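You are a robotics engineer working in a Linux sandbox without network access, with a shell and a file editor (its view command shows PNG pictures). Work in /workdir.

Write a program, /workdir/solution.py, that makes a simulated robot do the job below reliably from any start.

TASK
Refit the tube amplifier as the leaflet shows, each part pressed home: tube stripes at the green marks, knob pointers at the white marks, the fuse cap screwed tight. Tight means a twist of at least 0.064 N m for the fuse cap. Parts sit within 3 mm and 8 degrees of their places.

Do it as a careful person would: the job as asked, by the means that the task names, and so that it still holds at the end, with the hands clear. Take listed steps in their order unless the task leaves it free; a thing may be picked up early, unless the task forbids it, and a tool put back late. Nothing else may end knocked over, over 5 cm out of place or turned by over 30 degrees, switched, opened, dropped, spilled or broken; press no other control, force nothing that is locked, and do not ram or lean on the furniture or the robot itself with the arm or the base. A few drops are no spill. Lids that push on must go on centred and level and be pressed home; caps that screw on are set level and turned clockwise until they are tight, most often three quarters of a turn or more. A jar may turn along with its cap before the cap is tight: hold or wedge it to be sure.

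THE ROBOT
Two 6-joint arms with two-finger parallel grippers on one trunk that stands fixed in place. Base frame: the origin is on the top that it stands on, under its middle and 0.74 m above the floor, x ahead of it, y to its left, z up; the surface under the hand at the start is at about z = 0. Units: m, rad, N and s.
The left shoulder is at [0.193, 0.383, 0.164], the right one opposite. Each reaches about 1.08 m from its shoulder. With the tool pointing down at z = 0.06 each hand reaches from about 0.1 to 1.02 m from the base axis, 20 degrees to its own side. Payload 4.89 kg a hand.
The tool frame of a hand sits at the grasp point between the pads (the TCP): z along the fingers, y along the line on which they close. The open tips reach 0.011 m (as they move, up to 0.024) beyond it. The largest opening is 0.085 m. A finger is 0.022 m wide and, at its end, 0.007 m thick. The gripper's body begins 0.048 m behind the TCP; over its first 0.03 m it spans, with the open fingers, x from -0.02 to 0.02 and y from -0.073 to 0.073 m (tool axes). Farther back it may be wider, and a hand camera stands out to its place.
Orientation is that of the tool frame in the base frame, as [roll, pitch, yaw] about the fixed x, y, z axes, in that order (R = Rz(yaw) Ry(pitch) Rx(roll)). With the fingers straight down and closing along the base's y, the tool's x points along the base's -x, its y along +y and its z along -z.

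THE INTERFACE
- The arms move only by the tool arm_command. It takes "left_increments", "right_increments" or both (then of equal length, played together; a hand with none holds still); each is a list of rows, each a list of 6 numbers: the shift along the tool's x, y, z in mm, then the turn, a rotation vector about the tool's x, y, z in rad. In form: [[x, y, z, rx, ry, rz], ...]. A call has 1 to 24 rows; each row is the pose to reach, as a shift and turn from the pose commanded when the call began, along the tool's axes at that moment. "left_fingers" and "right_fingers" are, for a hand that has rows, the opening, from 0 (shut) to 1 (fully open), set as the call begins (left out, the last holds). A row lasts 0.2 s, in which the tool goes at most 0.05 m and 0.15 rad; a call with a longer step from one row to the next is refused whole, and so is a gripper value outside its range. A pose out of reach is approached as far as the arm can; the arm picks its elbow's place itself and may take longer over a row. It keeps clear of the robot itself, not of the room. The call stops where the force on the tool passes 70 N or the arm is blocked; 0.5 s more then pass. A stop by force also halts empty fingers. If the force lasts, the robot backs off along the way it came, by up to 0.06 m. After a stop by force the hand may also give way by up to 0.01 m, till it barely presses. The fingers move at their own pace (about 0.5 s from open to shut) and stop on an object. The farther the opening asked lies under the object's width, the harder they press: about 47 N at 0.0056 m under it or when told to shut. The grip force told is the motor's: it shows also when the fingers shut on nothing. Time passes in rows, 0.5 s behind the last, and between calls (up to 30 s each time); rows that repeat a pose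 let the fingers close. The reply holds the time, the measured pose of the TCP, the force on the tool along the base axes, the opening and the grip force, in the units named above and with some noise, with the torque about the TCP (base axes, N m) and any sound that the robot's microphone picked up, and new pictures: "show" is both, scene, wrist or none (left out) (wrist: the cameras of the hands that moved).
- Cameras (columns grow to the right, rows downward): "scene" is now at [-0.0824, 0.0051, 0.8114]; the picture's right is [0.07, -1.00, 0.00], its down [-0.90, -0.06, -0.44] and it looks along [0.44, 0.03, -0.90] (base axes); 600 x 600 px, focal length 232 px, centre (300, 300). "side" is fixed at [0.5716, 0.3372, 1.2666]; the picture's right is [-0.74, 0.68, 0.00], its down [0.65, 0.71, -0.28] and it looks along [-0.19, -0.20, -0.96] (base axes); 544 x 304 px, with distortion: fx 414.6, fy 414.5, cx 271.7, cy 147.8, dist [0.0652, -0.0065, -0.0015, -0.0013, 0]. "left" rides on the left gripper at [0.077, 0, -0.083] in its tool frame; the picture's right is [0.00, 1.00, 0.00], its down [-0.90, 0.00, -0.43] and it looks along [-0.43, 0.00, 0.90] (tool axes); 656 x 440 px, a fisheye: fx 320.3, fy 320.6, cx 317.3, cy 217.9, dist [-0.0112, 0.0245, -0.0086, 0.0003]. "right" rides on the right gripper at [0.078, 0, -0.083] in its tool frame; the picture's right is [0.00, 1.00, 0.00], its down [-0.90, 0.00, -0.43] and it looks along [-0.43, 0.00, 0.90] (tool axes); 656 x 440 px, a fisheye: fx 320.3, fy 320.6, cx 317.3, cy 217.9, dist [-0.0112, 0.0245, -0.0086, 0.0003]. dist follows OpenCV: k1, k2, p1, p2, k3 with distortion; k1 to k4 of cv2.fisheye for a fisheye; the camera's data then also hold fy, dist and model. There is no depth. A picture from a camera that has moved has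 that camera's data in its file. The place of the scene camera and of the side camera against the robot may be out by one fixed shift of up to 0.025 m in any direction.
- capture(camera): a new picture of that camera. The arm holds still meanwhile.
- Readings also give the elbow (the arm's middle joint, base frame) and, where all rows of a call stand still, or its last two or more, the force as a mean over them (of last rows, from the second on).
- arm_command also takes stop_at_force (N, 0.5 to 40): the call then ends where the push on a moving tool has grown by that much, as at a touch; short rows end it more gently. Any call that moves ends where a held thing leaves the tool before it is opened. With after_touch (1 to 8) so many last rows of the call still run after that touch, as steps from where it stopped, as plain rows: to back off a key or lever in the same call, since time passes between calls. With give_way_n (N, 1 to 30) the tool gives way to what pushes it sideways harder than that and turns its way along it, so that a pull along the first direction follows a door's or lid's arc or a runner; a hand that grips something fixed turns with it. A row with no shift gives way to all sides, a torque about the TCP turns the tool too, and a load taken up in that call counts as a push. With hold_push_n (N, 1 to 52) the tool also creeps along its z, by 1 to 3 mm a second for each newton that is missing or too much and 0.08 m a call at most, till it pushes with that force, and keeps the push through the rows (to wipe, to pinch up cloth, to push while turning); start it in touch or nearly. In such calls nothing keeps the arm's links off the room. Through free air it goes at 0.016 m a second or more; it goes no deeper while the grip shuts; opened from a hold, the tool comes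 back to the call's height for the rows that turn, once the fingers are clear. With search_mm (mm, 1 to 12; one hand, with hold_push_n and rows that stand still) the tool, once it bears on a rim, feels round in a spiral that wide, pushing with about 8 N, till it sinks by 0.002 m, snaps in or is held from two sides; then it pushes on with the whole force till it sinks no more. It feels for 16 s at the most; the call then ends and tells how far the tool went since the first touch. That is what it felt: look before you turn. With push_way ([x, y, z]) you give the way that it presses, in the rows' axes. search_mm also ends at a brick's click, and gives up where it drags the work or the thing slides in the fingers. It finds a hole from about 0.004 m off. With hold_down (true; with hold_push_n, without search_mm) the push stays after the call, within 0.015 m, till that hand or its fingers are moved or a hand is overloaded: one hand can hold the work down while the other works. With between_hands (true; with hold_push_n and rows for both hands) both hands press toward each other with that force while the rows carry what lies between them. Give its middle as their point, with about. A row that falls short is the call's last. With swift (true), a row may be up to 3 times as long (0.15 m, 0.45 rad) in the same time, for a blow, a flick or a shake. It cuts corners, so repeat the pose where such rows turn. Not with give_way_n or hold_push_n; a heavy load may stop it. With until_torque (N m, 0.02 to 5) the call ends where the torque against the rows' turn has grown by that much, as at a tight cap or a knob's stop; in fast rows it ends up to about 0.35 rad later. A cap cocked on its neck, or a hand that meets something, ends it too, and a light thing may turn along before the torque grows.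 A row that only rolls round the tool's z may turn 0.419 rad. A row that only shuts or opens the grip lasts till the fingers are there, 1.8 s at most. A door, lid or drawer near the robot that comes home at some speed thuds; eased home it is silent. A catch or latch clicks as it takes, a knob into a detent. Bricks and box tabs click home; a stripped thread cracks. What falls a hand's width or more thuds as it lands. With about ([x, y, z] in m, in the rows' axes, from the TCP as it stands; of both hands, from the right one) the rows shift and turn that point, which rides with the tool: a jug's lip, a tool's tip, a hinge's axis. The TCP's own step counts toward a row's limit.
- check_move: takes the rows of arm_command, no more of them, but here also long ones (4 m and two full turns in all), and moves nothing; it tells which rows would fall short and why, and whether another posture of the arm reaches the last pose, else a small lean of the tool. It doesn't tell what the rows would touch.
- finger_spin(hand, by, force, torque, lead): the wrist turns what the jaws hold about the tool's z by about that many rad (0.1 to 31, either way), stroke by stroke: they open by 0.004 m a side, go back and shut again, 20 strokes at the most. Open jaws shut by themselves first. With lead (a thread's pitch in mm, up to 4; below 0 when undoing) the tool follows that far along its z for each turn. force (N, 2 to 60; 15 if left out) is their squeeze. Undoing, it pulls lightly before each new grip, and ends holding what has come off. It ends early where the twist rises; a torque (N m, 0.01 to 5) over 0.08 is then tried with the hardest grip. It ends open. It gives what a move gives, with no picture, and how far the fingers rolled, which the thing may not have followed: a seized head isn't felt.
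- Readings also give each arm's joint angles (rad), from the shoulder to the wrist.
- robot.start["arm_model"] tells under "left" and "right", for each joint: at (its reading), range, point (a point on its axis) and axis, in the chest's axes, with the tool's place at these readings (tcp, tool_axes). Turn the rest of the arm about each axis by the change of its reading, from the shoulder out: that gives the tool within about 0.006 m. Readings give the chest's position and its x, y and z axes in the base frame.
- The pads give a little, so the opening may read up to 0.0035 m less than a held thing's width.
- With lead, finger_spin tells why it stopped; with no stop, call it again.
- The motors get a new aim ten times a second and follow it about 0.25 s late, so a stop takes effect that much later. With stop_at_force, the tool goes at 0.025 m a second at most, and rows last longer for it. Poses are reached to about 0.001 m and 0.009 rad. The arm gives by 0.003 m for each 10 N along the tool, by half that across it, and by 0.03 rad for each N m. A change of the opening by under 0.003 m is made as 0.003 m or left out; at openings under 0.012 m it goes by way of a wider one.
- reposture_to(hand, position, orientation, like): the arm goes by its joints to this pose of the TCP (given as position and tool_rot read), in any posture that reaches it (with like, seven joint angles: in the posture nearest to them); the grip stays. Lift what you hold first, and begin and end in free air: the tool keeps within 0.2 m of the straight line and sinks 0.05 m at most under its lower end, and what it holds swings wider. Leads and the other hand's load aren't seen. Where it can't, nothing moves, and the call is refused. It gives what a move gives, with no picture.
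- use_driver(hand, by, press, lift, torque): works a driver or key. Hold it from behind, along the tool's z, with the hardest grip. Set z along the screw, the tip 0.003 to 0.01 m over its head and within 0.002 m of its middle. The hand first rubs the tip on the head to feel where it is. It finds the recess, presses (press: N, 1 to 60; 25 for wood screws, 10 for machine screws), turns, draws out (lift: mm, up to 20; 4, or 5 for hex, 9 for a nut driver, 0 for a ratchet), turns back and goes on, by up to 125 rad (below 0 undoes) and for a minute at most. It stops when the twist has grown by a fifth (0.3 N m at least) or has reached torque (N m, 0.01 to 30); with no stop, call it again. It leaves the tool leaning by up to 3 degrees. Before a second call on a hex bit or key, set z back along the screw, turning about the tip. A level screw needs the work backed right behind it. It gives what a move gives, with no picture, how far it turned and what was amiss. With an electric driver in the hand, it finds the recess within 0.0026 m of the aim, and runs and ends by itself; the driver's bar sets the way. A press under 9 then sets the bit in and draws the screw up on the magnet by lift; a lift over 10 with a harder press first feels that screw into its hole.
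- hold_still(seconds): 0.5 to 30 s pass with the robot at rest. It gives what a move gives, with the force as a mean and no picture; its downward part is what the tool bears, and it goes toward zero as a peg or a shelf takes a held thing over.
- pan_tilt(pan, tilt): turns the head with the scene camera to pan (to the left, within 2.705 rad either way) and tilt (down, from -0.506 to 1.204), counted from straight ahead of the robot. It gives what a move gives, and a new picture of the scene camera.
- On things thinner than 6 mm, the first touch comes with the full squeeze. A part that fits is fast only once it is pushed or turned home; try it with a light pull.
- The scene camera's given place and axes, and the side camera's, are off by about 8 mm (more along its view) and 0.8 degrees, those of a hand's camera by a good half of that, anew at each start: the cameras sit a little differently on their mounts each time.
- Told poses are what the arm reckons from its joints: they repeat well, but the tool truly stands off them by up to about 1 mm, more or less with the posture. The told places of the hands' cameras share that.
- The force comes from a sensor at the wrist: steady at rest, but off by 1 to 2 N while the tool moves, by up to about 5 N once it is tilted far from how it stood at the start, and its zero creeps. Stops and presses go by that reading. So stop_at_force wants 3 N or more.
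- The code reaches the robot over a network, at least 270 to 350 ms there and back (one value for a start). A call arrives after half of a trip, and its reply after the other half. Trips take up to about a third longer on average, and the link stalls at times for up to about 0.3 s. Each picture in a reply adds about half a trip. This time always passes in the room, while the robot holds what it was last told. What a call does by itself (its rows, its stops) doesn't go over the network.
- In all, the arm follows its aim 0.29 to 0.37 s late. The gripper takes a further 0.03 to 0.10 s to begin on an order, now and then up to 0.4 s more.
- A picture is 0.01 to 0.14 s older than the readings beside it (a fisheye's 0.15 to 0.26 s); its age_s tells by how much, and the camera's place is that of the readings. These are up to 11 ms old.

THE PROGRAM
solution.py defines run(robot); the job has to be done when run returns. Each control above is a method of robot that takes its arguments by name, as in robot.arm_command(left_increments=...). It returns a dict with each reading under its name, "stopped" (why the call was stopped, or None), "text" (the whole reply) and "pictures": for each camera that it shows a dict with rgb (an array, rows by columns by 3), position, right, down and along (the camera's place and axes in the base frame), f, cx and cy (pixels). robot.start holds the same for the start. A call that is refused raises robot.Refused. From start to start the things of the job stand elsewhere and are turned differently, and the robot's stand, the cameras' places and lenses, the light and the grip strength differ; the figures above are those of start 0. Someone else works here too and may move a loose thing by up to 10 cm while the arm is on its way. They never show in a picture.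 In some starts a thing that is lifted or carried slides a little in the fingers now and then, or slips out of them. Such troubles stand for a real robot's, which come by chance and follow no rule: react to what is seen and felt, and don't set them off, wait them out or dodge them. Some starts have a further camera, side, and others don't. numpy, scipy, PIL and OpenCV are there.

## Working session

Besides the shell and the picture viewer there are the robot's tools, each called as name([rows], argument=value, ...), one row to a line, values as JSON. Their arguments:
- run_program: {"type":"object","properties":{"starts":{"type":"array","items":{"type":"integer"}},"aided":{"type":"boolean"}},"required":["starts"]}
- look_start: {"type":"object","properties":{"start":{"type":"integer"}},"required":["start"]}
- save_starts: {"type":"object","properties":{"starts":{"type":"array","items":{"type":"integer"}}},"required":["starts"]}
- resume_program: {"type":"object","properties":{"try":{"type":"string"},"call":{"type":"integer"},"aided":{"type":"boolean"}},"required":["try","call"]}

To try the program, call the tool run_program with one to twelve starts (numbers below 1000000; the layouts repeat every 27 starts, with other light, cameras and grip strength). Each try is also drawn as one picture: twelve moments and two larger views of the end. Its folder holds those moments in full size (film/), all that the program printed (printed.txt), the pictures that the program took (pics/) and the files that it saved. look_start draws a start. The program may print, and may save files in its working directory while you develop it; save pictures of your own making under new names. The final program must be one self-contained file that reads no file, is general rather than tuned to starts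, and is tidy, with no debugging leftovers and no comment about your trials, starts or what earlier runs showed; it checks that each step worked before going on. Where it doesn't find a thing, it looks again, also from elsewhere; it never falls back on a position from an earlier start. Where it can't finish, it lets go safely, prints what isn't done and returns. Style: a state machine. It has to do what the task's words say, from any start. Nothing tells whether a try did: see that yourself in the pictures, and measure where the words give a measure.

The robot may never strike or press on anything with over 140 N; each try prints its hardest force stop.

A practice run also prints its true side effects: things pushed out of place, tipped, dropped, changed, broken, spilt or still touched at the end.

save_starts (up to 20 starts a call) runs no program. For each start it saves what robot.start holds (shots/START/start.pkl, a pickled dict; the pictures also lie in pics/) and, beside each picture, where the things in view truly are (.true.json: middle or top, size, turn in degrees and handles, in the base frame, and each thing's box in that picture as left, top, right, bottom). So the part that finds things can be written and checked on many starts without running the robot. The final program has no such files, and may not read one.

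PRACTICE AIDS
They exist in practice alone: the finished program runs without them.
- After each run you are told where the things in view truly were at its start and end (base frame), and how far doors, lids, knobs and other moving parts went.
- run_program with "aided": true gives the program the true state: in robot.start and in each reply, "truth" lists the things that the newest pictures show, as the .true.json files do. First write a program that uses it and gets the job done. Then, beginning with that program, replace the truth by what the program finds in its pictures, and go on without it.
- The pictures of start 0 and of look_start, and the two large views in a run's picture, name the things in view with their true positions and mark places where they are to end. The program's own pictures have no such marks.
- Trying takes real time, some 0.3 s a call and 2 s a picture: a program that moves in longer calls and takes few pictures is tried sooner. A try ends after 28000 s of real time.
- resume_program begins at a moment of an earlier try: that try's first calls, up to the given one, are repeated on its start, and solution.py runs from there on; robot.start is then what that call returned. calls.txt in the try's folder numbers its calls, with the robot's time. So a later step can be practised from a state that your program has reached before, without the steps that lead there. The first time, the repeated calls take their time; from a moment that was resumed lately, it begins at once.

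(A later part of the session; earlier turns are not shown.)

```bash
cd /workdir; cat src/i_room* src/k_arms*
```

```text
# ---------------------------------------------------------------- room to move

REST_POSTURES = [np.array([pan, lift, elbow, lift + elbow, np.pi / 2, 0.0])
                 for pan, lift, elbow in ((-0.9, -0.25, 1.65), (-0.9, 0.25, 1.25), (-1.7, -0.1, 1.5), (-2.8, 0.15, 1.35))]
TRAVEL_MARGIN, LINK_MARGIN, SELF_MARGIN = 0.022, 0.008, 0.03
SAFE_PAN, HOUSING_REACH, HOUSING_RADIUS = -0.9, 0.16, 0.078


class Obstacles:
    def __init__(self, solids):
        self.solids = solids
        skins = [solid.skin() for solid in solids]
        self.low = np.array([skin.min(0) for skin in skins]) - 2 * MM
        self.high = np.array([skin.max(0) for skin in skins]) + 2 * MM

    def distances(self, points, enough):
        """How far each point is from the nearest solid, or enough if it is farther."""
        flat = points.reshape(-1, 3).T.copy()
        distances = np.full(flat.shape[1], float(enough))
        low, high = self.low - enough, self.high + enough
        for k in np.flatnonzero(((flat.min(1) < high) & (flat.max(1) > low)).all(1)):
            near = ((flat > low[k, :, None]) & (flat < high[k, :, None])).all(0)
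            if near.any():
                distances[near] = np.minimum(distances[near], self.solids[k].distance(flat.T[near]))
        return distances.reshape(points.shape[:-1])

    def room(self, points, enough):
        return self.distances(points, enough).min()

    def link_room(self, hand, joints, enough):
        """For rows of joint angles, how near the arm's links above the shoulder come, less their margin."""
        rooms = [self.distances(np.linspace(end, start, count, endpoint=k > 0), enough + radius + LINK_MARGIN).min(0) - radius - LINK_MARGIN
                 for k, ((start, end, radius), count) in enumerate(zip(forward(hand, joints)[2], (7, 4, 10, 4, 4, 4)))]
        return np.min(rooms, 0)


def carried_points(opening, load=None):
    """Points of the gripper and its load, in tool axes."""
    return np.vstack([hand_points(round(opening / MM), 20)] + [solid.skin(3) for solid in (load.solids() if load else [])])


@lru_cache(maxsize=8)
def least_pan(hand, parts):
    """How far an arm can swing outward before its shoulder housing, which stands out to one side, would touch one of these parts."""
    pans = np.arange(SAFE_PAN, JOINT_RANGE[0, 0], -0.02)
    housing = (SHOULDER + HOUSING_REACH * np.linspace(0.5, 1, 5)[:, None, None] * level(pans + np.pi / 2)) * MIRROR[hand]
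    room = Obstacles(POST + [solid for part in parts for solid in part.solids()]).distances(housing, 0.1).min(0)
    return pans[room < HOUSING_RADIUS].max(initial=JOINT_RANGE[0, 0])


def self_room(hand, joints, tool_points=hand_points(round(WIDEST / MM), 45)):
    """For rows of joint angles, how near the wrist and these points of the tool come to the arm's own upper arm and shoulder."""
    tcps, axes, links = forward(hand, joints)
    balls = [(tool_points @ axes.transpose(0, 2, 1) + tcps[:, None], 0.0)]
    balls += [(np.linspace(start, end, 4, axis=1), radius) for start, end, radius in links[3:6]]
    room = np.inf
    for (points, thickness), (start, end, radius) in product(balls, (links[0], links[6], links[7])):
        along, offsets = (end - start)[:, None], points - start[:, None]
        share = np.clip((offsets * along).sum(-1, keepdims=True) / (along ** 2).sum(-1, keepdims=True), 0, 1)
        room = np.minimum(room, np.linalg.norm(offsets - share * along, axis=-1).min(1) - radius - thickness)
    return room


def is_usual(hand, joints):
    """Whether a posture keeps the tool low and is the one that the arm takes by itself for that pose."""
    pose = poses_at(hand, joints)[0]
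    return pose.position[2] < 0.6 and pose.joints is not None and np.allclose(pose.joints, joints, atol=0.01)


def sweep(start, end, step):
    """Rows of joint angles on the straight line between two postures."""
    return np.linspace(start, end, int(np.abs((end - start) * (1, 1, 1, 0.6, 0.6, 0.3)).max() / step) + 2)


def find_route(hand, start, goal, points, obstacles, pan_limit, trail, random):
    """Waypoints in joint space that keep the arm and these points of its tool clear, or None.

    It tries straight and raised ways, then the trail that leads back along the way it came, then random detours."""
    def room(joints):
        tcps, axes, _ = forward(hand, joints)
        tool = obstacles.distances(tcps[:, None] + points @ axes.transpose(0, 2, 1), TRAVEL_MARGIN).min(1)
        return np.min([tool, obstacles.link_room(hand, joints, TRAVEL_MARGIN), self_room(hand, joints, points) + TRAVEL_MARGIN - SELF_MARGIN], 0)

    def is_clear(*waypoints):
        joints = np.vstack([sweep(a, b, 0.04) for a, b in zip(waypoints, waypoints[1:])])
        needed = [end_room - 2 * MM + 0.02 * np.abs(joints - end)[:, :4].max(1) for end, end_room in zip((start, goal), ends)]
        needed = np.minimum(np.minimum(*needed), TRAVEL_MARGIN - 2 * MM)
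        return all((room(joints[rows]) >= needed[rows]).all() for rows in (slice(None, None, 5), slice(None)))

    def raised(joints, z):
        pose = poses_at(hand, joints)[0]
        lifted = pose.shifted(max(z - pose.position[2], 0) * Z).joints
        return joints if lifted is None else lifted

    ends = room(np.array([start, goal]))
    for z in (0.0, 0.16, 0.24, 0.32, 0.4):
        first, last = raised(start, z), raised(goal, z)
        for waypoints in ([start, first, goal], [start, last, goal], [start, first, last, goal]):
            if is_clear(*waypoints):
                return waypoints
    first, last = (next(raised(end, z) for z in (0.32, 0.24, 0.16, 0.0) if not z or is_clear(end, raised(end, z))) for end in (start, goal))
    for count in range(len(trail)):
        if is_clear(start, *trail[:count + 1], last, goal):
            return [start, *trail[:count + 1], last, goal]
    for spread in np.linspace(0.1, 0.9, 200):
        via = np.clip(first + (last - first) * random.random(6) + spread * random.normal(size=6) * (1, 1, 1, 0.5, 0.5, 1), *JOINT_RANGE.T)
        if via[0] >= pan_limit and is_usual(hand, via) and is_clear(via, via) and is_clear(first, via) and is_clear(via, last):
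            return [start, first, via, last, goal]
    return None


# ---------------------------------------------------------------- driving the arms

ROW_SHIFT, ROW_TURN, ROWS_PER_CALL = 0.044, 0.13, 22


class Setback(Exception):
    """A step did not work out."""


class Dropped(Setback):
    def __init__(self, hand, kind):
        super().__init__(f"the {kind} slipped out of the {hand} hand")
        self.kind = kind


class OutOfReach(Setback):
    def __init__(self, pose, trouble="fell short of"):
        super().__init__(f"the {pose.hand} arm {trouble} {pose.position.round(3)}")
        self.pose = pose


def stations(rows):
    """Shares of a way that is so many rows long.  The last steps are short, so that the arm settles on its aim."""
    left = np.r_[np.linspace(rows, 0.27, max(int(np.ceil(rows - 0.27)), 0) + 1)[1:], 0.09, 0.0]
    return 1 - left[left < rows] / rows if rows > 0 else np.ones(1)


class Arms:
    """The robot's two arms: their state, their loads, their cameras and their moves."""

    def __init__(self, robot):
        self.robot, self.reading = robot, dict(robot.start)
        self.cameras = {hand: Camera() for hand in HANDS}
        self.load = dict.fromkeys(HANDS)
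        self.snaps = 0

    def pose(self, hand):
        axes = Rotation.from_euler("xyz", self.reading[f"{hand}_tool_rot"]).as_matrix()
        return Pose(hand, np.array(self.reading[f"{hand}_position"], float), axes, self.reading[f"{hand}_grip_width"])

    def joints(self, hand):
        joints = self.pose(hand).joints
        return np.delete(self.reading[f"{hand}_joint angles"], 2) if joints is None else joints

    def twist(self, hand, about):
        """The torque with which the tool turns its load about this point, clockwise as seen from above."""
        return self.reading[f"{hand}_wrist_torque"][2] + np.cross(self.pose(hand).position - about, self.reading[f"{hand}_ft_force"])[2]

    def carried(self, hand):
        """The hand's load in the base frame."""
        return self.load[hand].moved(self.pose(hand))

    def solids(self, hand):
        return link_solids(hand, self.joints(hand)) + self.pose(hand).boxes() + (self.carried(hand).solids() if self.load[hand] else [])

    def note(self, reply):
        """Take in the readings of a reply, and notice a load that has left its hand."""
        self.reading.update(reply)
        self.snaps += "heard: snap" in reply["text"]
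        for hand, load in self.load.items():
            if load and self.pose(hand).opening < 0.5 * grip_width(load):
                self.load[hand] = None
                raise Dropped(hand, load.kind)

    def look(self, hand):
        """Take a picture.  Only the palm can hide a load; any part of the robot can hide what is on the table."""
        self.note(self.robot.capture(camera=hand))
        *fingers, palm = self.pose(hand).bodies()[:11]
        links = POST + link_solids(hand, self.joints(hand)) + link_solids(other(hand), self.joints(other(hand)))
        rest = fingers + self.pose(other(hand)).bodies() + [link.skin() for link in links]
        return View(self.cameras[hand], self.reading["pictures"][hand], self.pose(hand).position,
                    [palm] if any(self.load.values()) else [palm] + rest)

    def play(self, poses, opening=None, **options):
        """Take a tool through these poses.  Returns whether the robot stopped on the way."""
        hand = poses[0].hand
        if opening is not None:
            options[f"{hand}_fingers"] = float(np.clip(opening / WIDEST, 0, 1))
        for first in range(0, len(poses), ROWS_PER_CALL):
            start, batch = self.pose(hand), poses[first:first + ROWS_PER_CALL]
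            rows = [np.r_[(pose.position - start.position) @ start.axes / MM, rotvec(start.axes.T @ pose.axes)].tolist() for pose in batch]
            try:
                self.note(self.robot.arm_command(**{f"{hand}_increments": rows}, **options))
            except self.robot.Refused as refusal:
                raise Setback(f"the {hand} arm refused a move: {refusal}") from None
            if "out of reach" in self.reading["text"] and not self.pose(hand).is_near(batch[-1], 3 * MM):
                raise OutOfReach(poses[-1])
            if self.reading["stopped"]:
                return True
        return False

    def line(self, goal, step=ROW_SHIFT, **options):
        """Move a tool in a straight line, by this much a row.  Returns whether the robot stopped on the way."""
        start = self.pose(goal.hand)
        shift, swing = goal.position - start.position, rotvec(goal.axes @ start.axes.T)
        shares = stations(max(np.linalg.norm(shift) / step, np.linalg.norm(swing) / ROW_TURN))
        return self.play([Pose(goal.hand, start.position + share * shift, turn(swing, share) @ start.axes) for share in shares], **options)

    def probe(self, goal):
        """Move a tool in a straight line that is meant to be free, but stop at a touch.  Returns whether there was one."""
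        return self.line(goal, 0.02, stop_at_force=8)

    def approach(self, goal):
        if self.probe(goal):
            raise Setback(f"the {goal.hand} hand touched something on its way")

    def follow(self, hand, waypoints, opening=None):
        """Move an arm along straight lines in joint space."""
        poses = []
        for start, end in zip(waypoints, waypoints[1:]):
            joints = sweep(start, end, 0.01)
            tcps, axes, _ = forward(hand, joints)
            turns = Rotation.from_matrix(axes[1:] @ axes[:-1].transpose(0, 2, 1)).magnitude()
            rows = np.r_[0, np.cumsum(np.maximum(np.linalg.norm(np.diff(tcps, axis=0), axis=1) / ROW_SHIFT, turns / ROW_TURN))]
            if rows[-1] > 1e-3:
                poses += poses_at(hand, np.stack([np.interp(stations(rows[-1]) * rows[-1], rows, angles) for angles in joints.T], -1))
        if self.play(poses or [self.pose(hand)], opening):
            raise Setback(f"the {hand} arm was stopped on its way: {self.reading['stopped']}")

    def push(self, hand, force, poses=None, **options):
        """Push straight down with this force while the tool stands still or goes through these poses."""
        pose = self.pose(hand)
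        return self.play(poses or [pose] * 3, hold_push_n=force, push_way=(-Z @ pose.axes).tolist(), **options)

    def press(self, hand, forces):
        """Push down ever harder till something snaps.  Returns whether it did."""
        for force in forces:
            if not self.snaps:
                self.push(hand, force)
        return self.snaps > 0

    def set_fingers(self, hand, opening):
        self.play([self.pose(hand)] * 2, opening)

    def grip(self, hand, part):
        """Shut the fingers on a part that lies between them, and check that they hold it."""
        opening = self.pose(hand).opening
        self.set_fingers(hand, 0.0)
        load = part.relative(self.pose(hand))
        load = replace(load, middle=load.middle * (1, 0, 1), axis=unit(load.axis * (1, 0, 1)))
        if not -3.5 * MM < self.pose(hand).opening - grip_width(load) < 4 * MM:
            self.set_fingers(hand, opening)
            raise Setback(f"the {hand} hand did not get hold of the {part.kind}")
        self.load[hand] = load

    def let_go(self, hand, spare):
        self.load[hand] = None
        self.set_fingers(hand, self.pose(hand).opening + spare)
```

```bash
cd /workdir; cat src/e_* src/j_plan*; ls src
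```

```text
# ---------------------------------------------------------------- the amplifier

DECK_Z, SOCKET_Z, CLAMP_Z, SHAFT_Z, HOLDER_Z = 0.057, 0.071, 0.067, 0.073, 0.077
SEATS = {
    "brown tube": [(68, 0)],
    "capacitor": [(74, 58), (74, -58)],
    "black tube": [(0, 116), (0, 48), (0, -48), (0, -116)],
    "red tube": [(-50, 82), (-50, 0), (-50, -82)],
    "shield can": [(-50, 82), (-50, 0), (-50, -82)],
    "fuse": [(-50, -145)],
    "fuse cap": [(-50, -145)],
    "knob": [(-98, 124), (-98, 41), (-98, -41), (-98, -124)],
}
# The height of a part's foot where it meets its seat, where it is home and where the fingers let it go.
MOUTH_Z = {**dict.fromkeys(SEATS, SOCKET_Z), "capacitor": CLAMP_Z, "fuse": HOLDER_Z, "fuse cap": HOLDER_Z, "knob": SHAFT_Z}
HOME_Z = {**dict.fromkeys(SEATS, DECK_Z), "capacitor": 0.056, "fuse cap": 0.066, "knob": 0.0595}
RELEASE_Z = {**HOME_Z, "fuse": 0.066}
TUBES = ("brown tube", "black tube", "red tube")
SOCKETS = np.array([(x * MM, y * MM, SOCKET_Z) for kind in TUBES for x, y in SEATS[kind]])
LANDMARKS = np.vstack([SOCKETS, [(-77.4 * MM, y * MM, DECK_Z) for _, y in SEATS["knob"]]])
DECK_CORNERS = [(-117, -166, 57), (108, -166, 57), (108, 166, 57), (-117, 166, 57)]
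PATTERN_STEP = 0.4 * MM


def find_amplifier(view):
    """A first guess of the amplifier's frame, from the pattern of its eight white sockets."""
    step = 2 * MM
    points = grid(at_height(view.tcp, SOCKET_Z), X, Y, 0.3, 0.36, step)
    seen, light = view.shows(points).astype(np.float32), np.log(view.sample(view.grey, points) + 8)
    mean = lambda width: cv2.GaussianBlur(light * seen, (0, 0), width) / (cv2.GaussianBlur(seen, (0, 0), width) + 1e-6)
    discs = np.clip(mean(4) - mean(11), -0.3, 0.3) * seen
    best = (-np.inf, None)
    for angle in np.radians(np.arange(-60, 61, 1.5)):
        shifts = Frame(np.zeros(3), angle)(SOCKETS)[:, :2] / step
        total = sum(cv2.warpAffine(discs, np.array([[1, 0, -u], [0, 1, -v]]), discs.shape[::-1]) for u, v in shifts)
        row, column = np.unravel_index(total.argmax(), total.shape)
        if total[row, column] > best[0]:
            best = (total[row, column], Frame(at_height(points[row, column], 0.0), angle))
    return best[1]


@lru_cache(maxsize=None)
def landmark_pattern(is_socket):
    """A socket's ring of eight pin holes or a knob's white mark, with the mask of what counts in it."""
    patch = grid(np.zeros(3), X, Y, 12 * MM, 12 * MM, PATTERN_STEP) / MM
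    if is_socket:
        holes = 8.75 * level(np.radians(22.5 + 45 * np.arange(8)))
        pattern = -sum(np.exp(-((patch - hole) ** 2).sum(-1) / (2 * 1.15 ** 2)) for hole in holes)
        mask = np.abs(np.linalg.norm(patch, axis=-1) - 9) < 2.5
    else:
        pattern = ndimage.gaussian_filter((np.abs(patch) < (3.5, 1.4, 1)).all(-1) * 1.0, 1.2)
        mask = (np.abs(patch) < (5.5, 5, 1)).all(-1)
    return pattern.astype(np.float32), mask.astype(np.float32)


def find_landmark(view, amplifier, number, reach):
    """The pixel of a landmark that lies within reach of where it is expected, or None."""
    guess, across, along = amplifier(LANDMARKS[number]), level(amplifier.angle), level(amplifier.angle + np.pi / 2)
    if not view.shows(guess + 10 * MM * np.array([X, Y, -X, -Y])).all():
        return None
    pattern, mask = landmark_pattern(number < len(SOCKETS))
    image = view.sample(view.grey, grid(guess, across, along, 12 * MM + reach, 12 * MM + reach, PATTERN_STEP))
    match = cv2.matchTemplate(image, pattern, cv2.TM_CCOEFF_NORMED, mask=mask)
    index, score = peak(np.nan_to_num(match, nan=0.0, posinf=0.0, neginf=0.0))
    offset = (index - (np.array(match.shape) - 1) / 2) * PATTERN_STEP
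    if score < (0.75 if number < len(SOCKETS) else 0.85) or np.abs(offset).max() > reach - PATTERN_STEP:
        return None
    return view.pixel(guess + offset[1] * across + offset[0] * along)


def locate(views, amplifier, reach, near):
    """The amplifier's frame by the landmarks in these views, those near a point counting most, and how many agree."""
    sightings = [(k, view.on_level(pixel, LANDMARKS[k, 2])) for view in views for k in range(len(LANDMARKS))
                 for pixel in [find_landmark(view, amplifier, k, reach)] if pixel is not None]
    if not sightings:
        return amplifier, 0
    marks, seen = LANDMARKS[[k for k, _ in sightings]], np.array([place for _, place in sightings])
    weights = 1 / np.hypot(1, np.linalg.norm((seen - near)[:, :2], axis=1, keepdims=True) / 0.05)
    frame = lambda values: Frame(amplifier.origin + values * (1, 1, 0), amplifier.angle + values[2])
    misses = lambda values: (frame(values)(marks) - seen)[:, :2] / MM
    values = least_squares(lambda values: np.r_[(misses(values) * weights).ravel(), 0.1 * values[2] / reach],
                           np.zeros(3), loss="soft_l1", f_scale=0.3, x_scale=MM).x
    return frame(values), int((np.linalg.norm(misses(values), axis=1) < 1.5).sum())


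def calibrate(views, amplifier):
    """Fit a camera's mount and the amplifier's frame to the sockets in its views.

    Returns the mount, the frame, the number of sightings and their scatter in pixels."""
    def unpack(values):
        for view in views:
            view.set_mount(values[:6])
        return Frame(values[6:9].copy(), values[9])

    def errors(values):
        sockets = unpack(values)(SOCKETS)
        misses = [views[n].pixel(sockets[k]) - pixels for n, (k, pixels) in sightings.items()]
        prior = np.r_[values[:3] / 0.02, values[3:6] / 0.03, values[8] / 0.002]
        return np.r_[np.concatenate(misses).ravel(), prior]

    values = np.r_[np.zeros(6), amplifier.origin, amplifier.angle]
    for reach in (22 * MM, 6 * MM, 2.4 * MM):
        frame, sightings = unpack(values), {}
        for n, view in enumerate(views):
            found = [(k, find_landmark(view, frame, k, reach)) for k in range(len(SOCKETS))]
            found = [(k, pixel) for k, pixel in found if pixel is not None]
            if found:
                sightings[n] = ([k for k, _ in found], np.array([pixel for _, pixel in found]))
        count = sum(len(k) for k, _ in sightings.values())
        if count < 6:
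            return np.zeros(6), amplifier, count, np.inf
        fit = least_squares(errors, values, loss="soft_l1", f_scale=0.4, x_scale=MM)
        values = fit.x
    return values[:6], unpack(values), count, float(np.sqrt(np.mean(fit.fun[:-7] ** 2)))


# ---------------------------------------------------------------- planning

# How far over a part's foot the TCP lies when the part hangs from the fingers, and where they may take it from the side.
TOP_GRIP = {"brown tube": 0.084, "black tube": 0.088, "red tube": 0.068, "capacitor": 0.062, "shield can": 0.077,
            "fuse": 0.0435, "fuse cap": 0.0355, "knob": 0.03}
SIDE_GRIPS = {"brown tube": (25, 45, 70), "black tube": (42, 34, 26, 50, 58, 66, 74, 82), "red tube": (22, 30, 38, 46, 54),
              "capacitor": (16, 10, 22, 30, 38, 46, 52), "shield can": (28, 20, 12, 36, 46, 56, 68), "fuse": (5, 12)}
MARK_HEADING = {"knob": 0.0, **dict.fromkeys(TUBES, np.pi)}
STRIPE_IN_VIEW, TURN_STEP = np.radians(50), np.radians(14)
SPARES = (16 * MM, 11 * MM, 7 * MM)
RELEASE_SPARE, APPROACH, STAND_OFF = 7 * MM, 0.04, 0.06
ROOMY, TIGHT, FLOOR_CLEARANCE, DETOUR = 6 * MM, 1.2 * MM, 3.2 * MM, 5.0
MOST_TILT = np.radians(45)
MEETING_PLACES = np.array([(0.31, 0.0, 0.31), (0.27, 0.0, 0.33), (0.35, 0.0, 0.35)])
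FLOOR = Frame(np.zeros(3), 0.0).box((-1000, -1500, -100), (1500, 1500, -3))
UNSURVEYED = [Frame(np.zeros(3), 0.0).box(*corners) for corners in (((280, -700, 0), (900, 700, 190)), ((610, -700, 0), (900, 700, 280)))]


def cheapest(options, extra_cost):
    """Of pairs (cost, option), the option that costs least once its extra cost is added, and that total."""
    best, least = None, np.inf
    for cost, option in sorted(options, key=lambda pair: pair[0]):
        if cost >= least:
            break
        total = cost + extra_cost(option)
        if total < least:
            best, least = option, total
    return best, least


def crowding(obstacles, *poses):
    """What it costs to bring a gripper so near to the obstacles; infinite where it would touch them."""
    for pitch, pose in product((20, 7), poses):
        if obstacles.room(pose.points(pitch), TIGHT) < TIGHT:
            return np.inf
    return 3 * (1 - min(obstacles.room(pose.points(7), ROOMY) for pose in poses) / ROOMY) ** 2


def hangs(load):
    """Whether a load points out of the fingers, foot first."""
    return load.axis[2] < -0.9


def mark_in_view(load):
    """Whether the hand's camera sees the mark of a hanging load."""
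    return load.mark is not None and (load.kind == "knob" or abs(heading(load.mark)) < STRIPE_IN_VIEW)


def top_grip(hand, part, toward, spare=0.0, tilt=0.0):
    """A grip along a part's axis, with the camera on the side toward this direction."""
    pose = Pose(hand, part.at(TOP_GRIP[part.kind]), frame_about(-part.axis, toward) @ turn(Y, tilt))
    return replace(pose, opening=grip_width(part.relative(pose)) + spare)


def side_grip(hand, part, way):
    """A grip across a part near its foot, with the fingers pointing this way and the camera beyond the foot."""
    pose = Pose(hand, part.at(SIDE_GRIPS[part.kind][0] * MM), frame_about(way, -part.axis)).backed(6 * MM)
    return replace(pose, opening=grip_width(part.relative(pose)) + SPARES[0])


def carrying(hand, load, part, way):
    """The pose that holds a load where this part is.  The camera of a hanging load, or else the fingers, point this way."""
    axes = frame_about(part.axis, way) @ frame_about(load.axis, X if hangs(load) else Z).T
    return Pose(hand, part.middle - axes @ load.middle, axes, grip_width(load))


def placing(hand, load, foot, angle):
    """The pose that holds a load upright with its foot at this point and its mark, or else the camera, toward this heading."""
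    axes = turn(Z, angle) @ frame_about(load.axis, X if load.mark is None else load.mark).T
    return Pose(hand, foot - axes @ load.at(0.0), axes, grip_width(load))


def following(pose, before, after):
    """A pose that was planned for a part, carried along to where the part is now."""
    swing = Rotation.from_rotvec(np.cross(before.axis, after.axis)).as_matrix()
    return replace(pose, position=after.middle + swing @ (pose.position - before.middle), axes=swing @ pose.axes)


def top_grips(part):
    """Ways to grip a standing part, each with its cost."""
    best = np.pi if part.mark is None else heading(part.mark) + np.pi - MARK_HEADING[part.kind]
    return [(0.4 * abs(off) + 0.4 * rank + 5 * abs(tilt), top_grip(hand, part, level(best + off), spare, tilt))
            for hand, off, (rank, spare), tilt in product(HANDS, np.radians(np.arange(-180, 180, 10)), enumerate(SPARES), (0, 0.17, -0.17, 0.35, -0.35))]


def side_grips(part):
    """Ways to grip a lying part, each with its cost.  The camera is best on the side of the foot."""
    grips, (clearance, deepest) = [], (1.5 * MM, 23 * MM) if part.kind == "fuse" else (FLOOR_CLEARANCE, 17.5 * MM)
    for (order, height), flip, tilt, lean in product(enumerate(SIDE_GRIPS[part.kind]), (0, 1), np.radians([0, 15, -15, 30, -30, 45, -45]),
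                                                     np.radians([0, 7, -7, 14, -14])):
        pose = Pose(None, part.at(height * MM), turn(part.axis, lean) @ facing(heading(part.axis) + flip * np.pi, tilt))
        width = grip_width(part.relative(pose.backed(0.01)))
        for rank, spare in enumerate(SPARES):
            lowest = pose(np.array(list(product((-11 * MM, 11 * MM), (width + spare) / 2 * np.array([-1, 1]) + (-7 * MM, 7 * MM), [finger_reach(width)]))))
            depth = max(6 * MM, (part.floor + clearance - lowest[:, 2].min()) / -pose.axes[2, 2])
            if depth < deepest:
                cost = 0.1 * order + 0.8 * flip + abs(tilt) + 3 * abs(lean) + 0.4 * rank
                grips += [(cost, replace(pose.backed(depth), hand=hand, opening=width + spare)) for hand in HANDS]
    return grips


def slanted_grips(part):
    """Ways to grip a short part that has toppled, each with its cost.  The fingers slant toward its foot, to swing it upright later."""
    shape, grips = part.shape, []
    widest = part.middle + shape.heights[shape.radii == shape.radius].mean() * part.axis
    angles = np.radians(np.arange(0, 360, 20)) if part.is_on_end else [heading(part.axis)]
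    for angle, flip, share in product(angles, (0, 1), (1.0, 0.8, 0.6)):
        side = 1 - 2 * flip
        axes = facing(angle + flip * np.pi, side * share * MOST_TILT)
        lowest = axes @ (-side * 11 * MM, 0, finger_reach(2 * shape.radius))
        grips += [(3 * (1 - share) + 0.4 * rank, Pose(hand, at_height(widest, part.floor + FLOOR_CLEARANCE) - lowest, axes, 2 * shape.radius + spare))
                  for hand, (rank, spare) in product(HANDS, enumerate(SPARES))]
    return grips


def grips_on(part):
    if part.is_upright:
        return top_grips(part)
    return slanted_grips(part) if part.kind in SHORT else side_grips(part)


def rises_for_setting_down(load):
    """How steeply a load is put down: upright if it hangs, as nearly so as the hand can tilt if it is short, or else lying."""
    if hangs(load):
        return [np.pi / 2]
    if load.kind in SHORT:
        return [min(np.pi / 2, elevation(-load.axis) + share * MOST_TILT) for share in (1.0, 0.75)]
    return [load.shape.resting_rise]


def can_take_over(load):
    """Whether a grip from the side leaves the other hand room at the part's top."""
    holder, taker = Pose(None, np.zeros(3), np.eye(3), grip_width(load) + RELEASE_SPARE), top_grip(None, load, Z, SPARES[0])
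    return load.kind not in SHORT and crowding(Obstacles(holder.boxes()), taker, taker.backed(APPROACH)) < 1


class Planner:
    """Chooses poses for the hands that the arms can reach and that keep clear of what is on the bench."""

    def __init__(self, bench):
        self.bench, self.avoided = bench, []
        self.resting = {hand: [Obstacles(link_solids(hand, joints) + poses_at(hand, joints)[0].boxes()) for joints in REST_POSTURES] for hand in HANDS}

    def avoid(self, pose):
        """Keep away from a pose that did not work out."""
        if pose.joints is not None:
            self.avoided.append(pose)

    def solids(self, leave_out=None):
        if self.bench.rack is None:
            return UNSURVEYED + POST + [FLOOR]
        return self.bench.solids(leave_out) + [FLOOR, self.bench.amplifier.box((450, -1500, 0), (600, 1500, 1500))]

    def obstacles(self, leave_out=None):
        return Obstacles(self.solids(leave_out))

    def pan_limit(self, hand):
        return SAFE_PAN if self.bench.rack is None else least_pan(hand, tuple(self.bench.loose))

    def rests(self, hand):
        """The rest postures that an arm can swing to."""
        return [posture for posture in REST_POSTURES if posture[0] >= self.pan_limit(hand)]

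    def clear_rests(self, *poses):
        """The rest postures in which the other arm keeps clear of these poses."""
        hand, joints = poses[0].hand, np.array([pose.joints for pose in poses])
        points = np.array([pose.points(20) for pose in poses])
        return (posture for posture, arm in zip(self.rests(other(hand)), self.resting[other(hand)])
                if min(arm.room(points, 1.0), arm.link_room(hand, joints, 1.0).min()) > TRAVEL_MARGIN)

    def can_reach(self, obstacles, *poses):
        if any(pose.joints is None for pose in poses):
            return False
        hand, joints = poses[0].hand, np.array([pose.joints for pose in poses])
        return (all(failed.hand != hand or np.abs(joints - failed.joints).max(1).min() > 0.25 for failed in self.avoided)
                and joints[:, 0].min() >= self.pan_limit(hand) and self_room(hand, joints).min() > SELF_MARGIN / 3
                and obstacles.link_room(hand, joints, ROOMY).min() > 0 and any(True for _ in self.clear_rests(*poses)))

    def cost(self, obstacles, *poses):
        """What it costs to go to these poses of one hand; infinite where it can't."""
        if poses[0].joints is None:
            return np.inf
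        cost = crowding(obstacles, *poses)
        if cost == np.inf or not self.can_reach(obstacles, *poses, poses[-1].shifted(0.05 * Z)):
            return np.inf
        hand, joints = poses[0].hand, np.array([pose.joints for pose in poses])
        return cost + max(0.0, 1.5 * (poses[0].position * MIRROR[hand])[1]) + max(0.0, 200 * (SELF_MARGIN - self_room(hand, joints).min()))

    def lifted(self, pose, load):
        """The lowest pose over this one from which the hand can travel."""
        obstacles, points = self.obstacles(), carried_points(pose.opening, load)
        for _ in range(12):
            higher = pose.shifted(0.02 * Z)
            if obstacles.room(pose(points), 1.5 * TRAVEL_MARGIN) > TRAVEL_MARGIN or higher.joints is None:
                break
            pose = higher
        return pose

    def viewpoint(self, part, angle, tilt, in_sight):
        """A pose from which a camera looks closely at a part, about toward this heading, or None."""
        obstacles, options = self.obstacles(), []
        for hand, off, distance, steeper in product(HANDS, np.radians(np.arange(-180, 180, 20)), (0.18, 0.22, 0.27, 0.33), (0.0, 0.25, 0.5)):
            axes = facing(angle + off, tilt + steeper)
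            pose = Pose(hand, part.middle - axes @ (CAMERA_PLACE + distance * CAMERA_AXES[:, 2]), axes)
            options.append((abs(off) + 6 * distance + steeper, pose))
        targets = np.array([part.at(share * part.shape.length) for share in (0.2, 0.5, 0.8)]) + 0.5 * part.shape.radius * Z

        def extra_cost(pose):
            if obstacles.room(pose.points(20), 0.016) < 0.015:
                return np.inf
            return self.cost(obstacles, pose) + 2 * (1 - in_sight(targets, pose(CAMERA_PLACE)).mean())

        return cheapest(options, extra_cost)[0]

    def overview(self, hand, load):
        """A pose from which the camera sees the amplifier's landmarks past the load, or None."""
        obstacles, amplifier, options = self.obstacles(), self.bench.amplifier, []
        side = 0.6 * amplifier.local(self.bench.seat(load.kind, 0.0))[1]
        for x, off in product((-0.02, 0.03, 0.08), np.radians([0, 25, -25, 50, -50])):
            pose = Pose(hand, amplifier([x, side, 0.2]), facing(amplifier.angle + off, 0.15), grip_width(load))
            options.append((abs(off) + 10 * x, self.lifted(pose, load)))
        return cheapest(options, lambda pose: self.cost(obstacles, pose))[0]

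    def grip(self, part, leave_out):
        """The best grip on a loose part, or None, and its cost.  A grip that doesn't lead on to the seat costs a detour."""
        obstacles = self.obstacles(leave_out)

        def extra_cost(pose):
            cost, load = self.cost(obstacles, pose, pose.backed(APPROACH / 2), pose.backed(APPROACH)), part.relative(pose)
            if cost == np.inf or (self.seating(pose.hand, load, obstacles) if hangs(load) else can_take_over(load)):
                return cost
            return cost + DETOUR

        return cheapest(grips_on(part), extra_cost)

    def seating_cost(self, hand, load, angle, obstacles):
        pose = placing(hand, load, self.bench.seat(load.kind, RELEASE_Z[load.kind]), angle).opened(RELEASE_SPARE)
        return self.cost(obstacles, pose, pose.shifted(0.05 * Z))

    def seating(self, hand, load, obstacles):
        """The headings for placing a load on its seat, or an empty list.  A cap has several, through which it turns clockwise."""
        ahead = self.bench.amplifier.angle
        if load.kind == "fuse cap":
            angles = ahead - np.radians(np.arange(0, 720, 5))
            loads = load, replace(load, middle=(TOP_GRIP[load.kind] - load.shape.length / 2) * Z, axis=-Z)
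            free = np.tile([all(self.seating_cost(hand, held, angle, obstacles) < 1.5 for held in loads) for angle in angles[:72]], 2)
            arcs = [angles[run][:24] for run in ndimage.find_objects(ndimage.label(free)[0])]
            arc = max(arcs, key=lambda arc: min(len(arc), 20) - np.cos(arc[0] - ahead), default=[])
            return list(np.linspace(arc[0], arc[-1], int(np.ptp(arc) / TURN_STEP) + 2)) if len(arc) > 3 else []
        if load.kind not in MARK_HEADING:
            options = [(0.5 * abs(off), ahead + np.pi + off) for off in np.radians(np.arange(-180, 180, 10))]
        else:
            options = [(0.0, ahead + MARK_HEADING[load.kind])] if mark_in_view(load) else []
        best = cheapest(options, lambda angle: self.seating_cost(hand, load, angle, obstacles))[0]
        return [] if best is None else [best]

    def meeting(self, hand, load):
        """The pose in which a hand holds its load out and the one in which the other hand would take it, or None.

        The hands form a V: the part slants up toward the one at its top, and the other points down at its side."""
        obstacles, toward = self.obstacles(), MIRROR[hand][1] * (-Y if hangs(load) else Y)
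        axis, way = unit(toward + Z), unit(toward - Z)
        for place in MEETING_PLACES:
            part = Part(load.kind, place - load.shape.length / 2 * axis, axis)
            holding = carrying(hand, load, part, way)
            taking = side_grip(other(hand), part, way) if hangs(load) else top_grip(other(hand), part, way, SPARES[0])
            if all(self.can_reach(obstacles, pose, pose.backed(STAND_OFF)) and crowding(obstacles, pose) == 0 for pose in (holding, taking)):
                return holding, taking
        return None

    def taking(self, holder, part, toward):
        """The grip on the top of a part that the holder holds out, with the camera as near to this side as there is room for."""
        obstacles = Obstacles(holder.opened(RELEASE_SPARE).boxes() + link_solids(holder.hand, holder.joints))
        best = top_grip(other(holder.hand), part, toward, SPARES[0])
        options = [(abs(off), best.rolled(off)) for off in np.radians(np.arange(-180, 180, 10))]

        def extra_cost(pose):
            way = [pose.backed(share * STAND_OFF) for share in (0, 0.5, 1)]
            return crowding(obstacles, *way) if self.can_reach(obstacles, *way) else np.inf

        return cheapest(options, extra_cost)[0]

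    def setting_down(self, hand, load, near):
        """A pose that puts a load in a free hole of the rack or on a bare patch of the table near a point, and the part there; or None."""
        bench, obstacles, toppled = self.bench, self.obstacles(), load.kind in SHORT and not hangs(load)
        if hangs(load) and load.kind in RACK_FLOOR:
            places, floor = [(0.0, hole) for hole in bench.free_holes()], RACK_FLOOR[load.kind]
        else:
            points = table_points(0.02, MAP_STEP)[::12, ::12]
            bare = (ndimage.distance_transform_edt(bench.bare & bench.top) * MAP_STEP)[::12, ::12]
            room = np.minimum(Obstacles(bench.solids()).distances(points, 0.12), bare + 0.03)
            places, floor = [(20 * (0.12 - clear) + 6 * gap(point, near) + 20 * max(0.0, 0.18 - point[0]), point)
                             for point, clear in zip(points.reshape(-1, 3), room.ravel()) if clear > load.shape.length / 2 + 0.02], 0.0
        options, places = [], sorted(places, key=lambda pair: pair[0])[:150]
        for angle, (rank, rise) in product(np.radians(np.arange(-180, 180, 45)), enumerate(rises_for_setting_down(load))):
            part = settled(load.kind, np.zeros(3), floor, rising(angle, rise))
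            pose = carrying(hand, load, part, -level(angle) if hangs(load) else level(angle) - Z)
            lift = max(0.0, MM - pose.points(7)[:, 2].min())
            for (cost, place), drop in product(places, (lift, lift + 0.01, lift + 0.025)):
                there = pose.shifted(at_height(place, 0.0))
                left = standing(load.kind, place, floor) if toppled else load.moved(there)
                options.append((cost + 0.1 * abs(angle) + rank + 800 * drop - 700 * lift, (there.shifted(drop * Z), left)))

        def extra_cost(option):
            pose, part = option[0].opened(SPARES[0]), option[1]
            if self.cost(obstacles, pose, pose.backed(APPROACH)) > 2:
                return np.inf
            return 0.0 if toppled else 1.0 * (self.grip(part, None)[1] > DETOUR)

        return cheapest(options, extra_cost)[0]

    def nudge(self, part):
        """The first and last pose of shut fingers that push a lying part lengthwise to where it can be gripped, and the part there."""
        obstacles = self.obstacles(part)
        body = np.vstack([solid.skin() for solid in part.solids()])
        for distance, skew, end in product(np.arange(0.02, 0.17, 0.02), np.radians([0, 6, -6, 14, -14, 22, -22]), (-1, 1)):
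            way = level(heading(end * part.axis) + skew)
            passed = body + np.linspace(0, distance, 9)[:, None, None] * way
            pushed = replace(part, middle=part.middle + distance * way)
            if obstacles.room(passed[passed[..., 2] > 2 * MM], MM) < -3 * MM or not read_map(self.bench.top, pushed.middle):
                continue
            behind = at_height(part.middle - (part.shape.length / 2 + 0.019) * way, 8 * MM)
            options = [(2 * abs(lean) + abs(rake), Pose(hand, behind, turn(np.cross(Z, way), rake) @ facing(heading(way) + side, lean), 0.0).backed(finger_reach(0.0)))
                       for hand, side, lean, rake in product(HANDS, (np.pi / 2, -np.pi / 2), np.radians(np.arange(-30, 31, 6)), np.radians([0, -15, -30]))]
            stroke = lambda first: [first.shifted(share * (distance + 0.01) * way) for share in np.linspace(0, 1, 5)]
            first = cheapest(options, lambda pose: self.cost(obstacles, *stroke(pose)))[0]
            if first and self.grip(pushed, part)[0]:
                return first, stroke(first)[-1], pushed
        return None
a_geometry.py
b_solids.py
c_parts.py
d_camera.py
e_amp.py
f_fit.py
g_find.py
h_bench.py
i_room.py
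j_plan.py
k_arms.py
l_job.py
```

```bash
cd /workdir; cat dev/rl.py; cd dev; export OMP_NUM_THREADS=1 OPENBLAS_NUM_THREADS=1; python - <<'E'
import pickle
d=pickle.load(open('/workdir/runs/026_start107/dev.pkl','rb'))
import numpy as np
np.set_printoptions(precision=3,suppress=True,linewidth=200)
for n in (1,2,10):
    c=d['calls'][n]
    print(n,c[0]); 
    for k,v in c[1].items(): print(k,np.array(v))
    print(c[2]['text'])
E
ls /workdir/runs/026_start107; ls /workdir/shots
```

```text
"""helpers for the folders of dev runs"""
from lib import *
_src=open('/workdir/dev/hook.py').read(); exec(_src[_src.index('def plain'):_src.index('TNAME')])
from PIL import Image
class Run:
    def __init__(s,name):
        s.dir=glob.glob(f'/workdir/runs/{name}')[0]; D=pickle.load(open(s.dir+'/dev.pkl','rb')); s.calls,s.snaps,s.events=D['calls'],D['snaps'],D['events']
        s.cams=fancy(s.snaps[-1][2]['cameras']); s.first=min(s.calls)
        s.caps=[n for n,c in sorted(s.calls.items()) if c[3]]
        s.files=sorted((f for f in glob.glob(s.dir+'/pics/*.png') if not os.path.basename(f).startswith('000')),key=lambda f:int(os.path.basename(f).split('_')[0]))
    def reading(s,n):
        return next(s.calls[k][2] for k in range(n,s.first-1,-1) if k in s.calls and 'clock' in s.calls[k][2])
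    def view(s,n):
        (h,pic),=s.calls[n][3].items(); f=s.files[len(s.files)-len(s.caps)+s.caps.index(n)]; assert h in f
        v=mkview(s.cams[h],h,dict(pic,rgb=np.array(Image.open(f).convert('RGB'))),s.reading(n),any(e[0]=='measure' and n in e[1] for e in s.events)); v.n=n; return v
    def snap(s,n):
        return fancy([x for x in s.snaps if x[0]<=n][-1][2])
    def bench(s,n):
        b=Bench(None); b.__dict__.update(s.snap(n)['bench']); return b
    def event(s,n):
        return [[fancy(x) for x in e] for e in s.events if n in e[1]][-1]
    def part(s,n):
        e=s.event(n)
        if e[0]=='sight': return e[3]
        rd=s.reading(n); h=e[2]
        return e[4].moved(Pose(h,np.array(rd[h+'_position']),Rotation.from_euler('xyz',rd[h+'_tool_rot']).as_matrix()))
    def truth(s,n): return s.calls[n][2].get('truth',[])
if __name__=='__main__':
    R=Run(sys.argv[1]); mode=sys.argv[2]; ns=[int(a) for a in sys.argv[3:]]
    if mode=='full': show([R.view(n).rgb for n in ns],2 if len(ns)<5 else 3,labels=[str(n) for n in ns],scale=1 if len(ns)<5 else 0.75)
    else: show([overlay(R.view(n),R.part(n),r=int(mode),k=max(1,200//int(mode))) for n in ns],4,labels=[str(n) for n in ns])
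1 arm_command
left_increments [[ -35.116  -21.479  -11.38     0.      -0.      -0.065]
 [ -68.646  -45.577  -22.269    0.      -0.      -0.132]
 [-100.361  -72.232  -32.635    0.      -0.      -0.199]
 [-130.016 -101.354  -42.441    0.001   -0.      -0.268]
 [-157.364 -132.833  -51.647    0.001   -0.      -0.338]
 [-182.156 -166.531  -60.21     0.001   -0.      -0.41 ]
 [-204.137 -202.284  -68.081    0.001   -0.      -0.484]
 [-223.054 -239.895  -75.21     0.001    0.      -0.559]
 [-238.658 -279.136  -81.54     0.001    0.      -0.635]
 [-250.704 -319.734  -87.008    0.001    0.      -0.714]
 [-258.959 -361.378  -91.546    0.001    0.      -0.795]
 [-263.21  -403.715  -95.082    0.001    0.001   -0.878]
 [-263.543 -411.612  -95.622    0.001    0.001   -0.894]
 [-263.655 -415.559  -95.877    0.001    0.001   -0.902]]
clock: 2.8
left_position: [0.3617, 0.8093, 0.3803]
left_tool_rot: [3.142, 0.0, -2.59]
left_ft_force: [-0.2, 0.1, 0.3]
left_wrist_torque: [-0.01, -0.02, -0.01]
left_grip_width: 0.085
left_grasp_force: 0.1
left_joint angles: [2.506, -1.332, 0.0, 0.909, -0.422, 1.571, 3.058]
left_elbow: [0.388, 0.6708, 0.2648]
left hand out of reach, approached as far as the arm can: row 9 (row 9: joint 6 at its end (1 is at the shoulder); short by 0.041 m and 0.07 rad)
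right_position: [0.3846, 0.0554, 0.2944]
right_tool_rot: [3.142, 0.0, 3.142]
right_ft_force: [0.2, 0.2, 0.0]
right_wrist_torque: [-0.04, 0.03, 0.0]
right_grip_width: 0.085
right_grasp_force: 0.1
right_joint angles: [0.737, 0.168, 0.0, 1.524, 1.691, 1.571, 0.738]
right_elbow: [0.1071, -0.3671, 0.583]
left joints allow a turn about the tool's z of: [6.109, 0.0]
chest position: [0.0001, -0.0, 0.1641]
chest axes: [[1.0, -0.0002, 0.0], [0.0002, 1.0, 0.0], [0.0, 0.0, 1.0]]
head pan, tilt: [0.134, 1.068]
2 arm_command
left_increments [[   7.256  -41.178   -6.146   -0.       0.      -0.078]
 [  18.183  -81.651  -11.449   -0.       0.      -0.158]
 [  32.817 -121.046  -15.848   -0.      -0.      -0.24 ]
 [  51.154 -158.961  -19.27    -0.      -0.      -0.324]
 [  55.    -165.867  -19.797   -0.      -0.      -0.34 ]
 [  56.969 -169.291  -20.046   -0.      -0.      -0.348]]
clock: 4.0
left_position: [0.3623, 0.8086, 0.3803]
left_tool_rot: [3.142, 0.0, -2.59]
left_ft_force: [-0.3, 0.1, -0.2]
left_wrist_torque: [-0.01, -0.04, 0.0]
left_grip_width: 0.085
left_grasp_force: 0.0
left_joint angles: [2.508, -1.332, 0.0, 0.909, -0.422, 1.571, 3.06]
left_elbow: [0.389, 0.67, 0.2652]
left hand out of reach, approached as far as the arm can: row 1 (row 1: joint 6 at its end (1 is at the shoulder); short by 0.041 m and 0.087 rad)
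right_position: [0.3846, 0.0553, 0.2944]
right_tool_rot: [3.142, 0.0, 3.142]
right_ft_force: [0.0, 0.1, 0.4]
right_wrist_torque: [-0.03, 0.0, 0.01]
right_grip_width: 0.085
right_grasp_force: 0.2
right_joint angles: [0.737, 0.166, 0.0, 1.524, 1.691, 1.571, 0.737]
right_elbow: [0.1071, -0.3671, 0.583]
left joints allow a turn about the tool's z of: [6.109, 0.0]
chest position: [0.0001, -0.0, 0.1641]
chest axes: [[1.0, 0.0, 0.0], [0.0, 1.0, 0.0], [0.0, 0.0, 1.0]]
head pan, tilt: [0.134, 1.068]
10 arm_command
right_increments [[ -29.172  -30.628   -6.52    -0.       0.       0.042]
 [ -55.877  -63.439  -12.979   -0.       0.       0.084]
 [ -79.917  -98.261  -19.373   -0.       0.       0.127]
 [-101.099 -134.904  -25.701   -0.       0.       0.171]
 [-119.239 -173.155  -31.957   -0.       0.       0.215]
 [-134.166 -212.783  -38.14    -0.       0.       0.26 ]
 [-145.719 -253.532  -44.243   -0.       0.       0.306]
 [-153.758 -295.13   -50.264   -0.       0.       0.353]
 [-158.155 -337.28   -56.196   -0.       0.       0.401]
 [-158.806 -379.668  -62.035   -0.       0.       0.449]
 [-155.629 -421.953  -67.773   -0.       0.       0.499]
 [-148.569 -463.78   -73.405   -0.       0.       0.55 ]
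 [-137.6   -504.772  -78.922   -0.       0.       0.602]
 [-122.731 -544.53   -84.316   -0.       0.       0.655]
 [-104.005 -582.642  -89.577   -0.       0.       0.71 ]
 [ -81.509 -618.678  -94.694   -0.       0.       0.766]
 [ -55.38  -652.192  -99.652   -0.       0.       0.824]
 [ -25.8   -682.733 -104.438   -0.       0.       0.883]
 [ -19.968 -688.02  -105.303   -0.       0.       0.895]
 [ -17.011 -690.619 -105.734   -0.       0.       0.9  ]]
clock: 18.0
left_position: [0.3636, 0.7983, 0.3828]
left_tool_rot: [-3.119, 0.002, -2.593]
left_ft_force: [0.2, 0.2, 0.0]
left_wrist_torque: [-0.04, 0.02, 0.0]
left_grip_width: 0.085
left_grasp_force: 0.0
left_joint angles: [2.515, -1.332, 0.0, 0.925, -0.407, 1.593, 3.063]
left_elbow: [0.3899, 0.6682, 0.2651]
right_position: [0.4014, -0.6351, 0.3991]
right_tool_rot: [-3.14, 0.0, 2.245]
right_ft_force: [-0.4, -0.1, -0.2]
right_wrist_torque: [0.01, -0.06, 0.0]
right_grip_width: 0.085
right_grasp_force: 0.0
right_joint angles: [-0.901, -0.251, 0.0, 1.655, 1.403, 1.573, -0.003]
right_elbow: [0.0001, -0.333, 0.5761]
right joints allow a turn about the tool's z of: [2.967, -2.967]
chest position: [0.0001, -0.0, 0.1641]
chest axes: [[1.0, -0.0001, 0.0], [0.0001, 1.0, 0.0], [0.0, 0.0, 1.0]]
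head pan, tilt: [0.134, 1.068]
calls.txt
dev.pkl
film
film.png
log.txt
pics
printed.txt
solution.py
0
1
10
11
12
13
14
15
16
17
18
19
2
20
21
22
23
24
25
26
3
4
5
6
7
8
9
```

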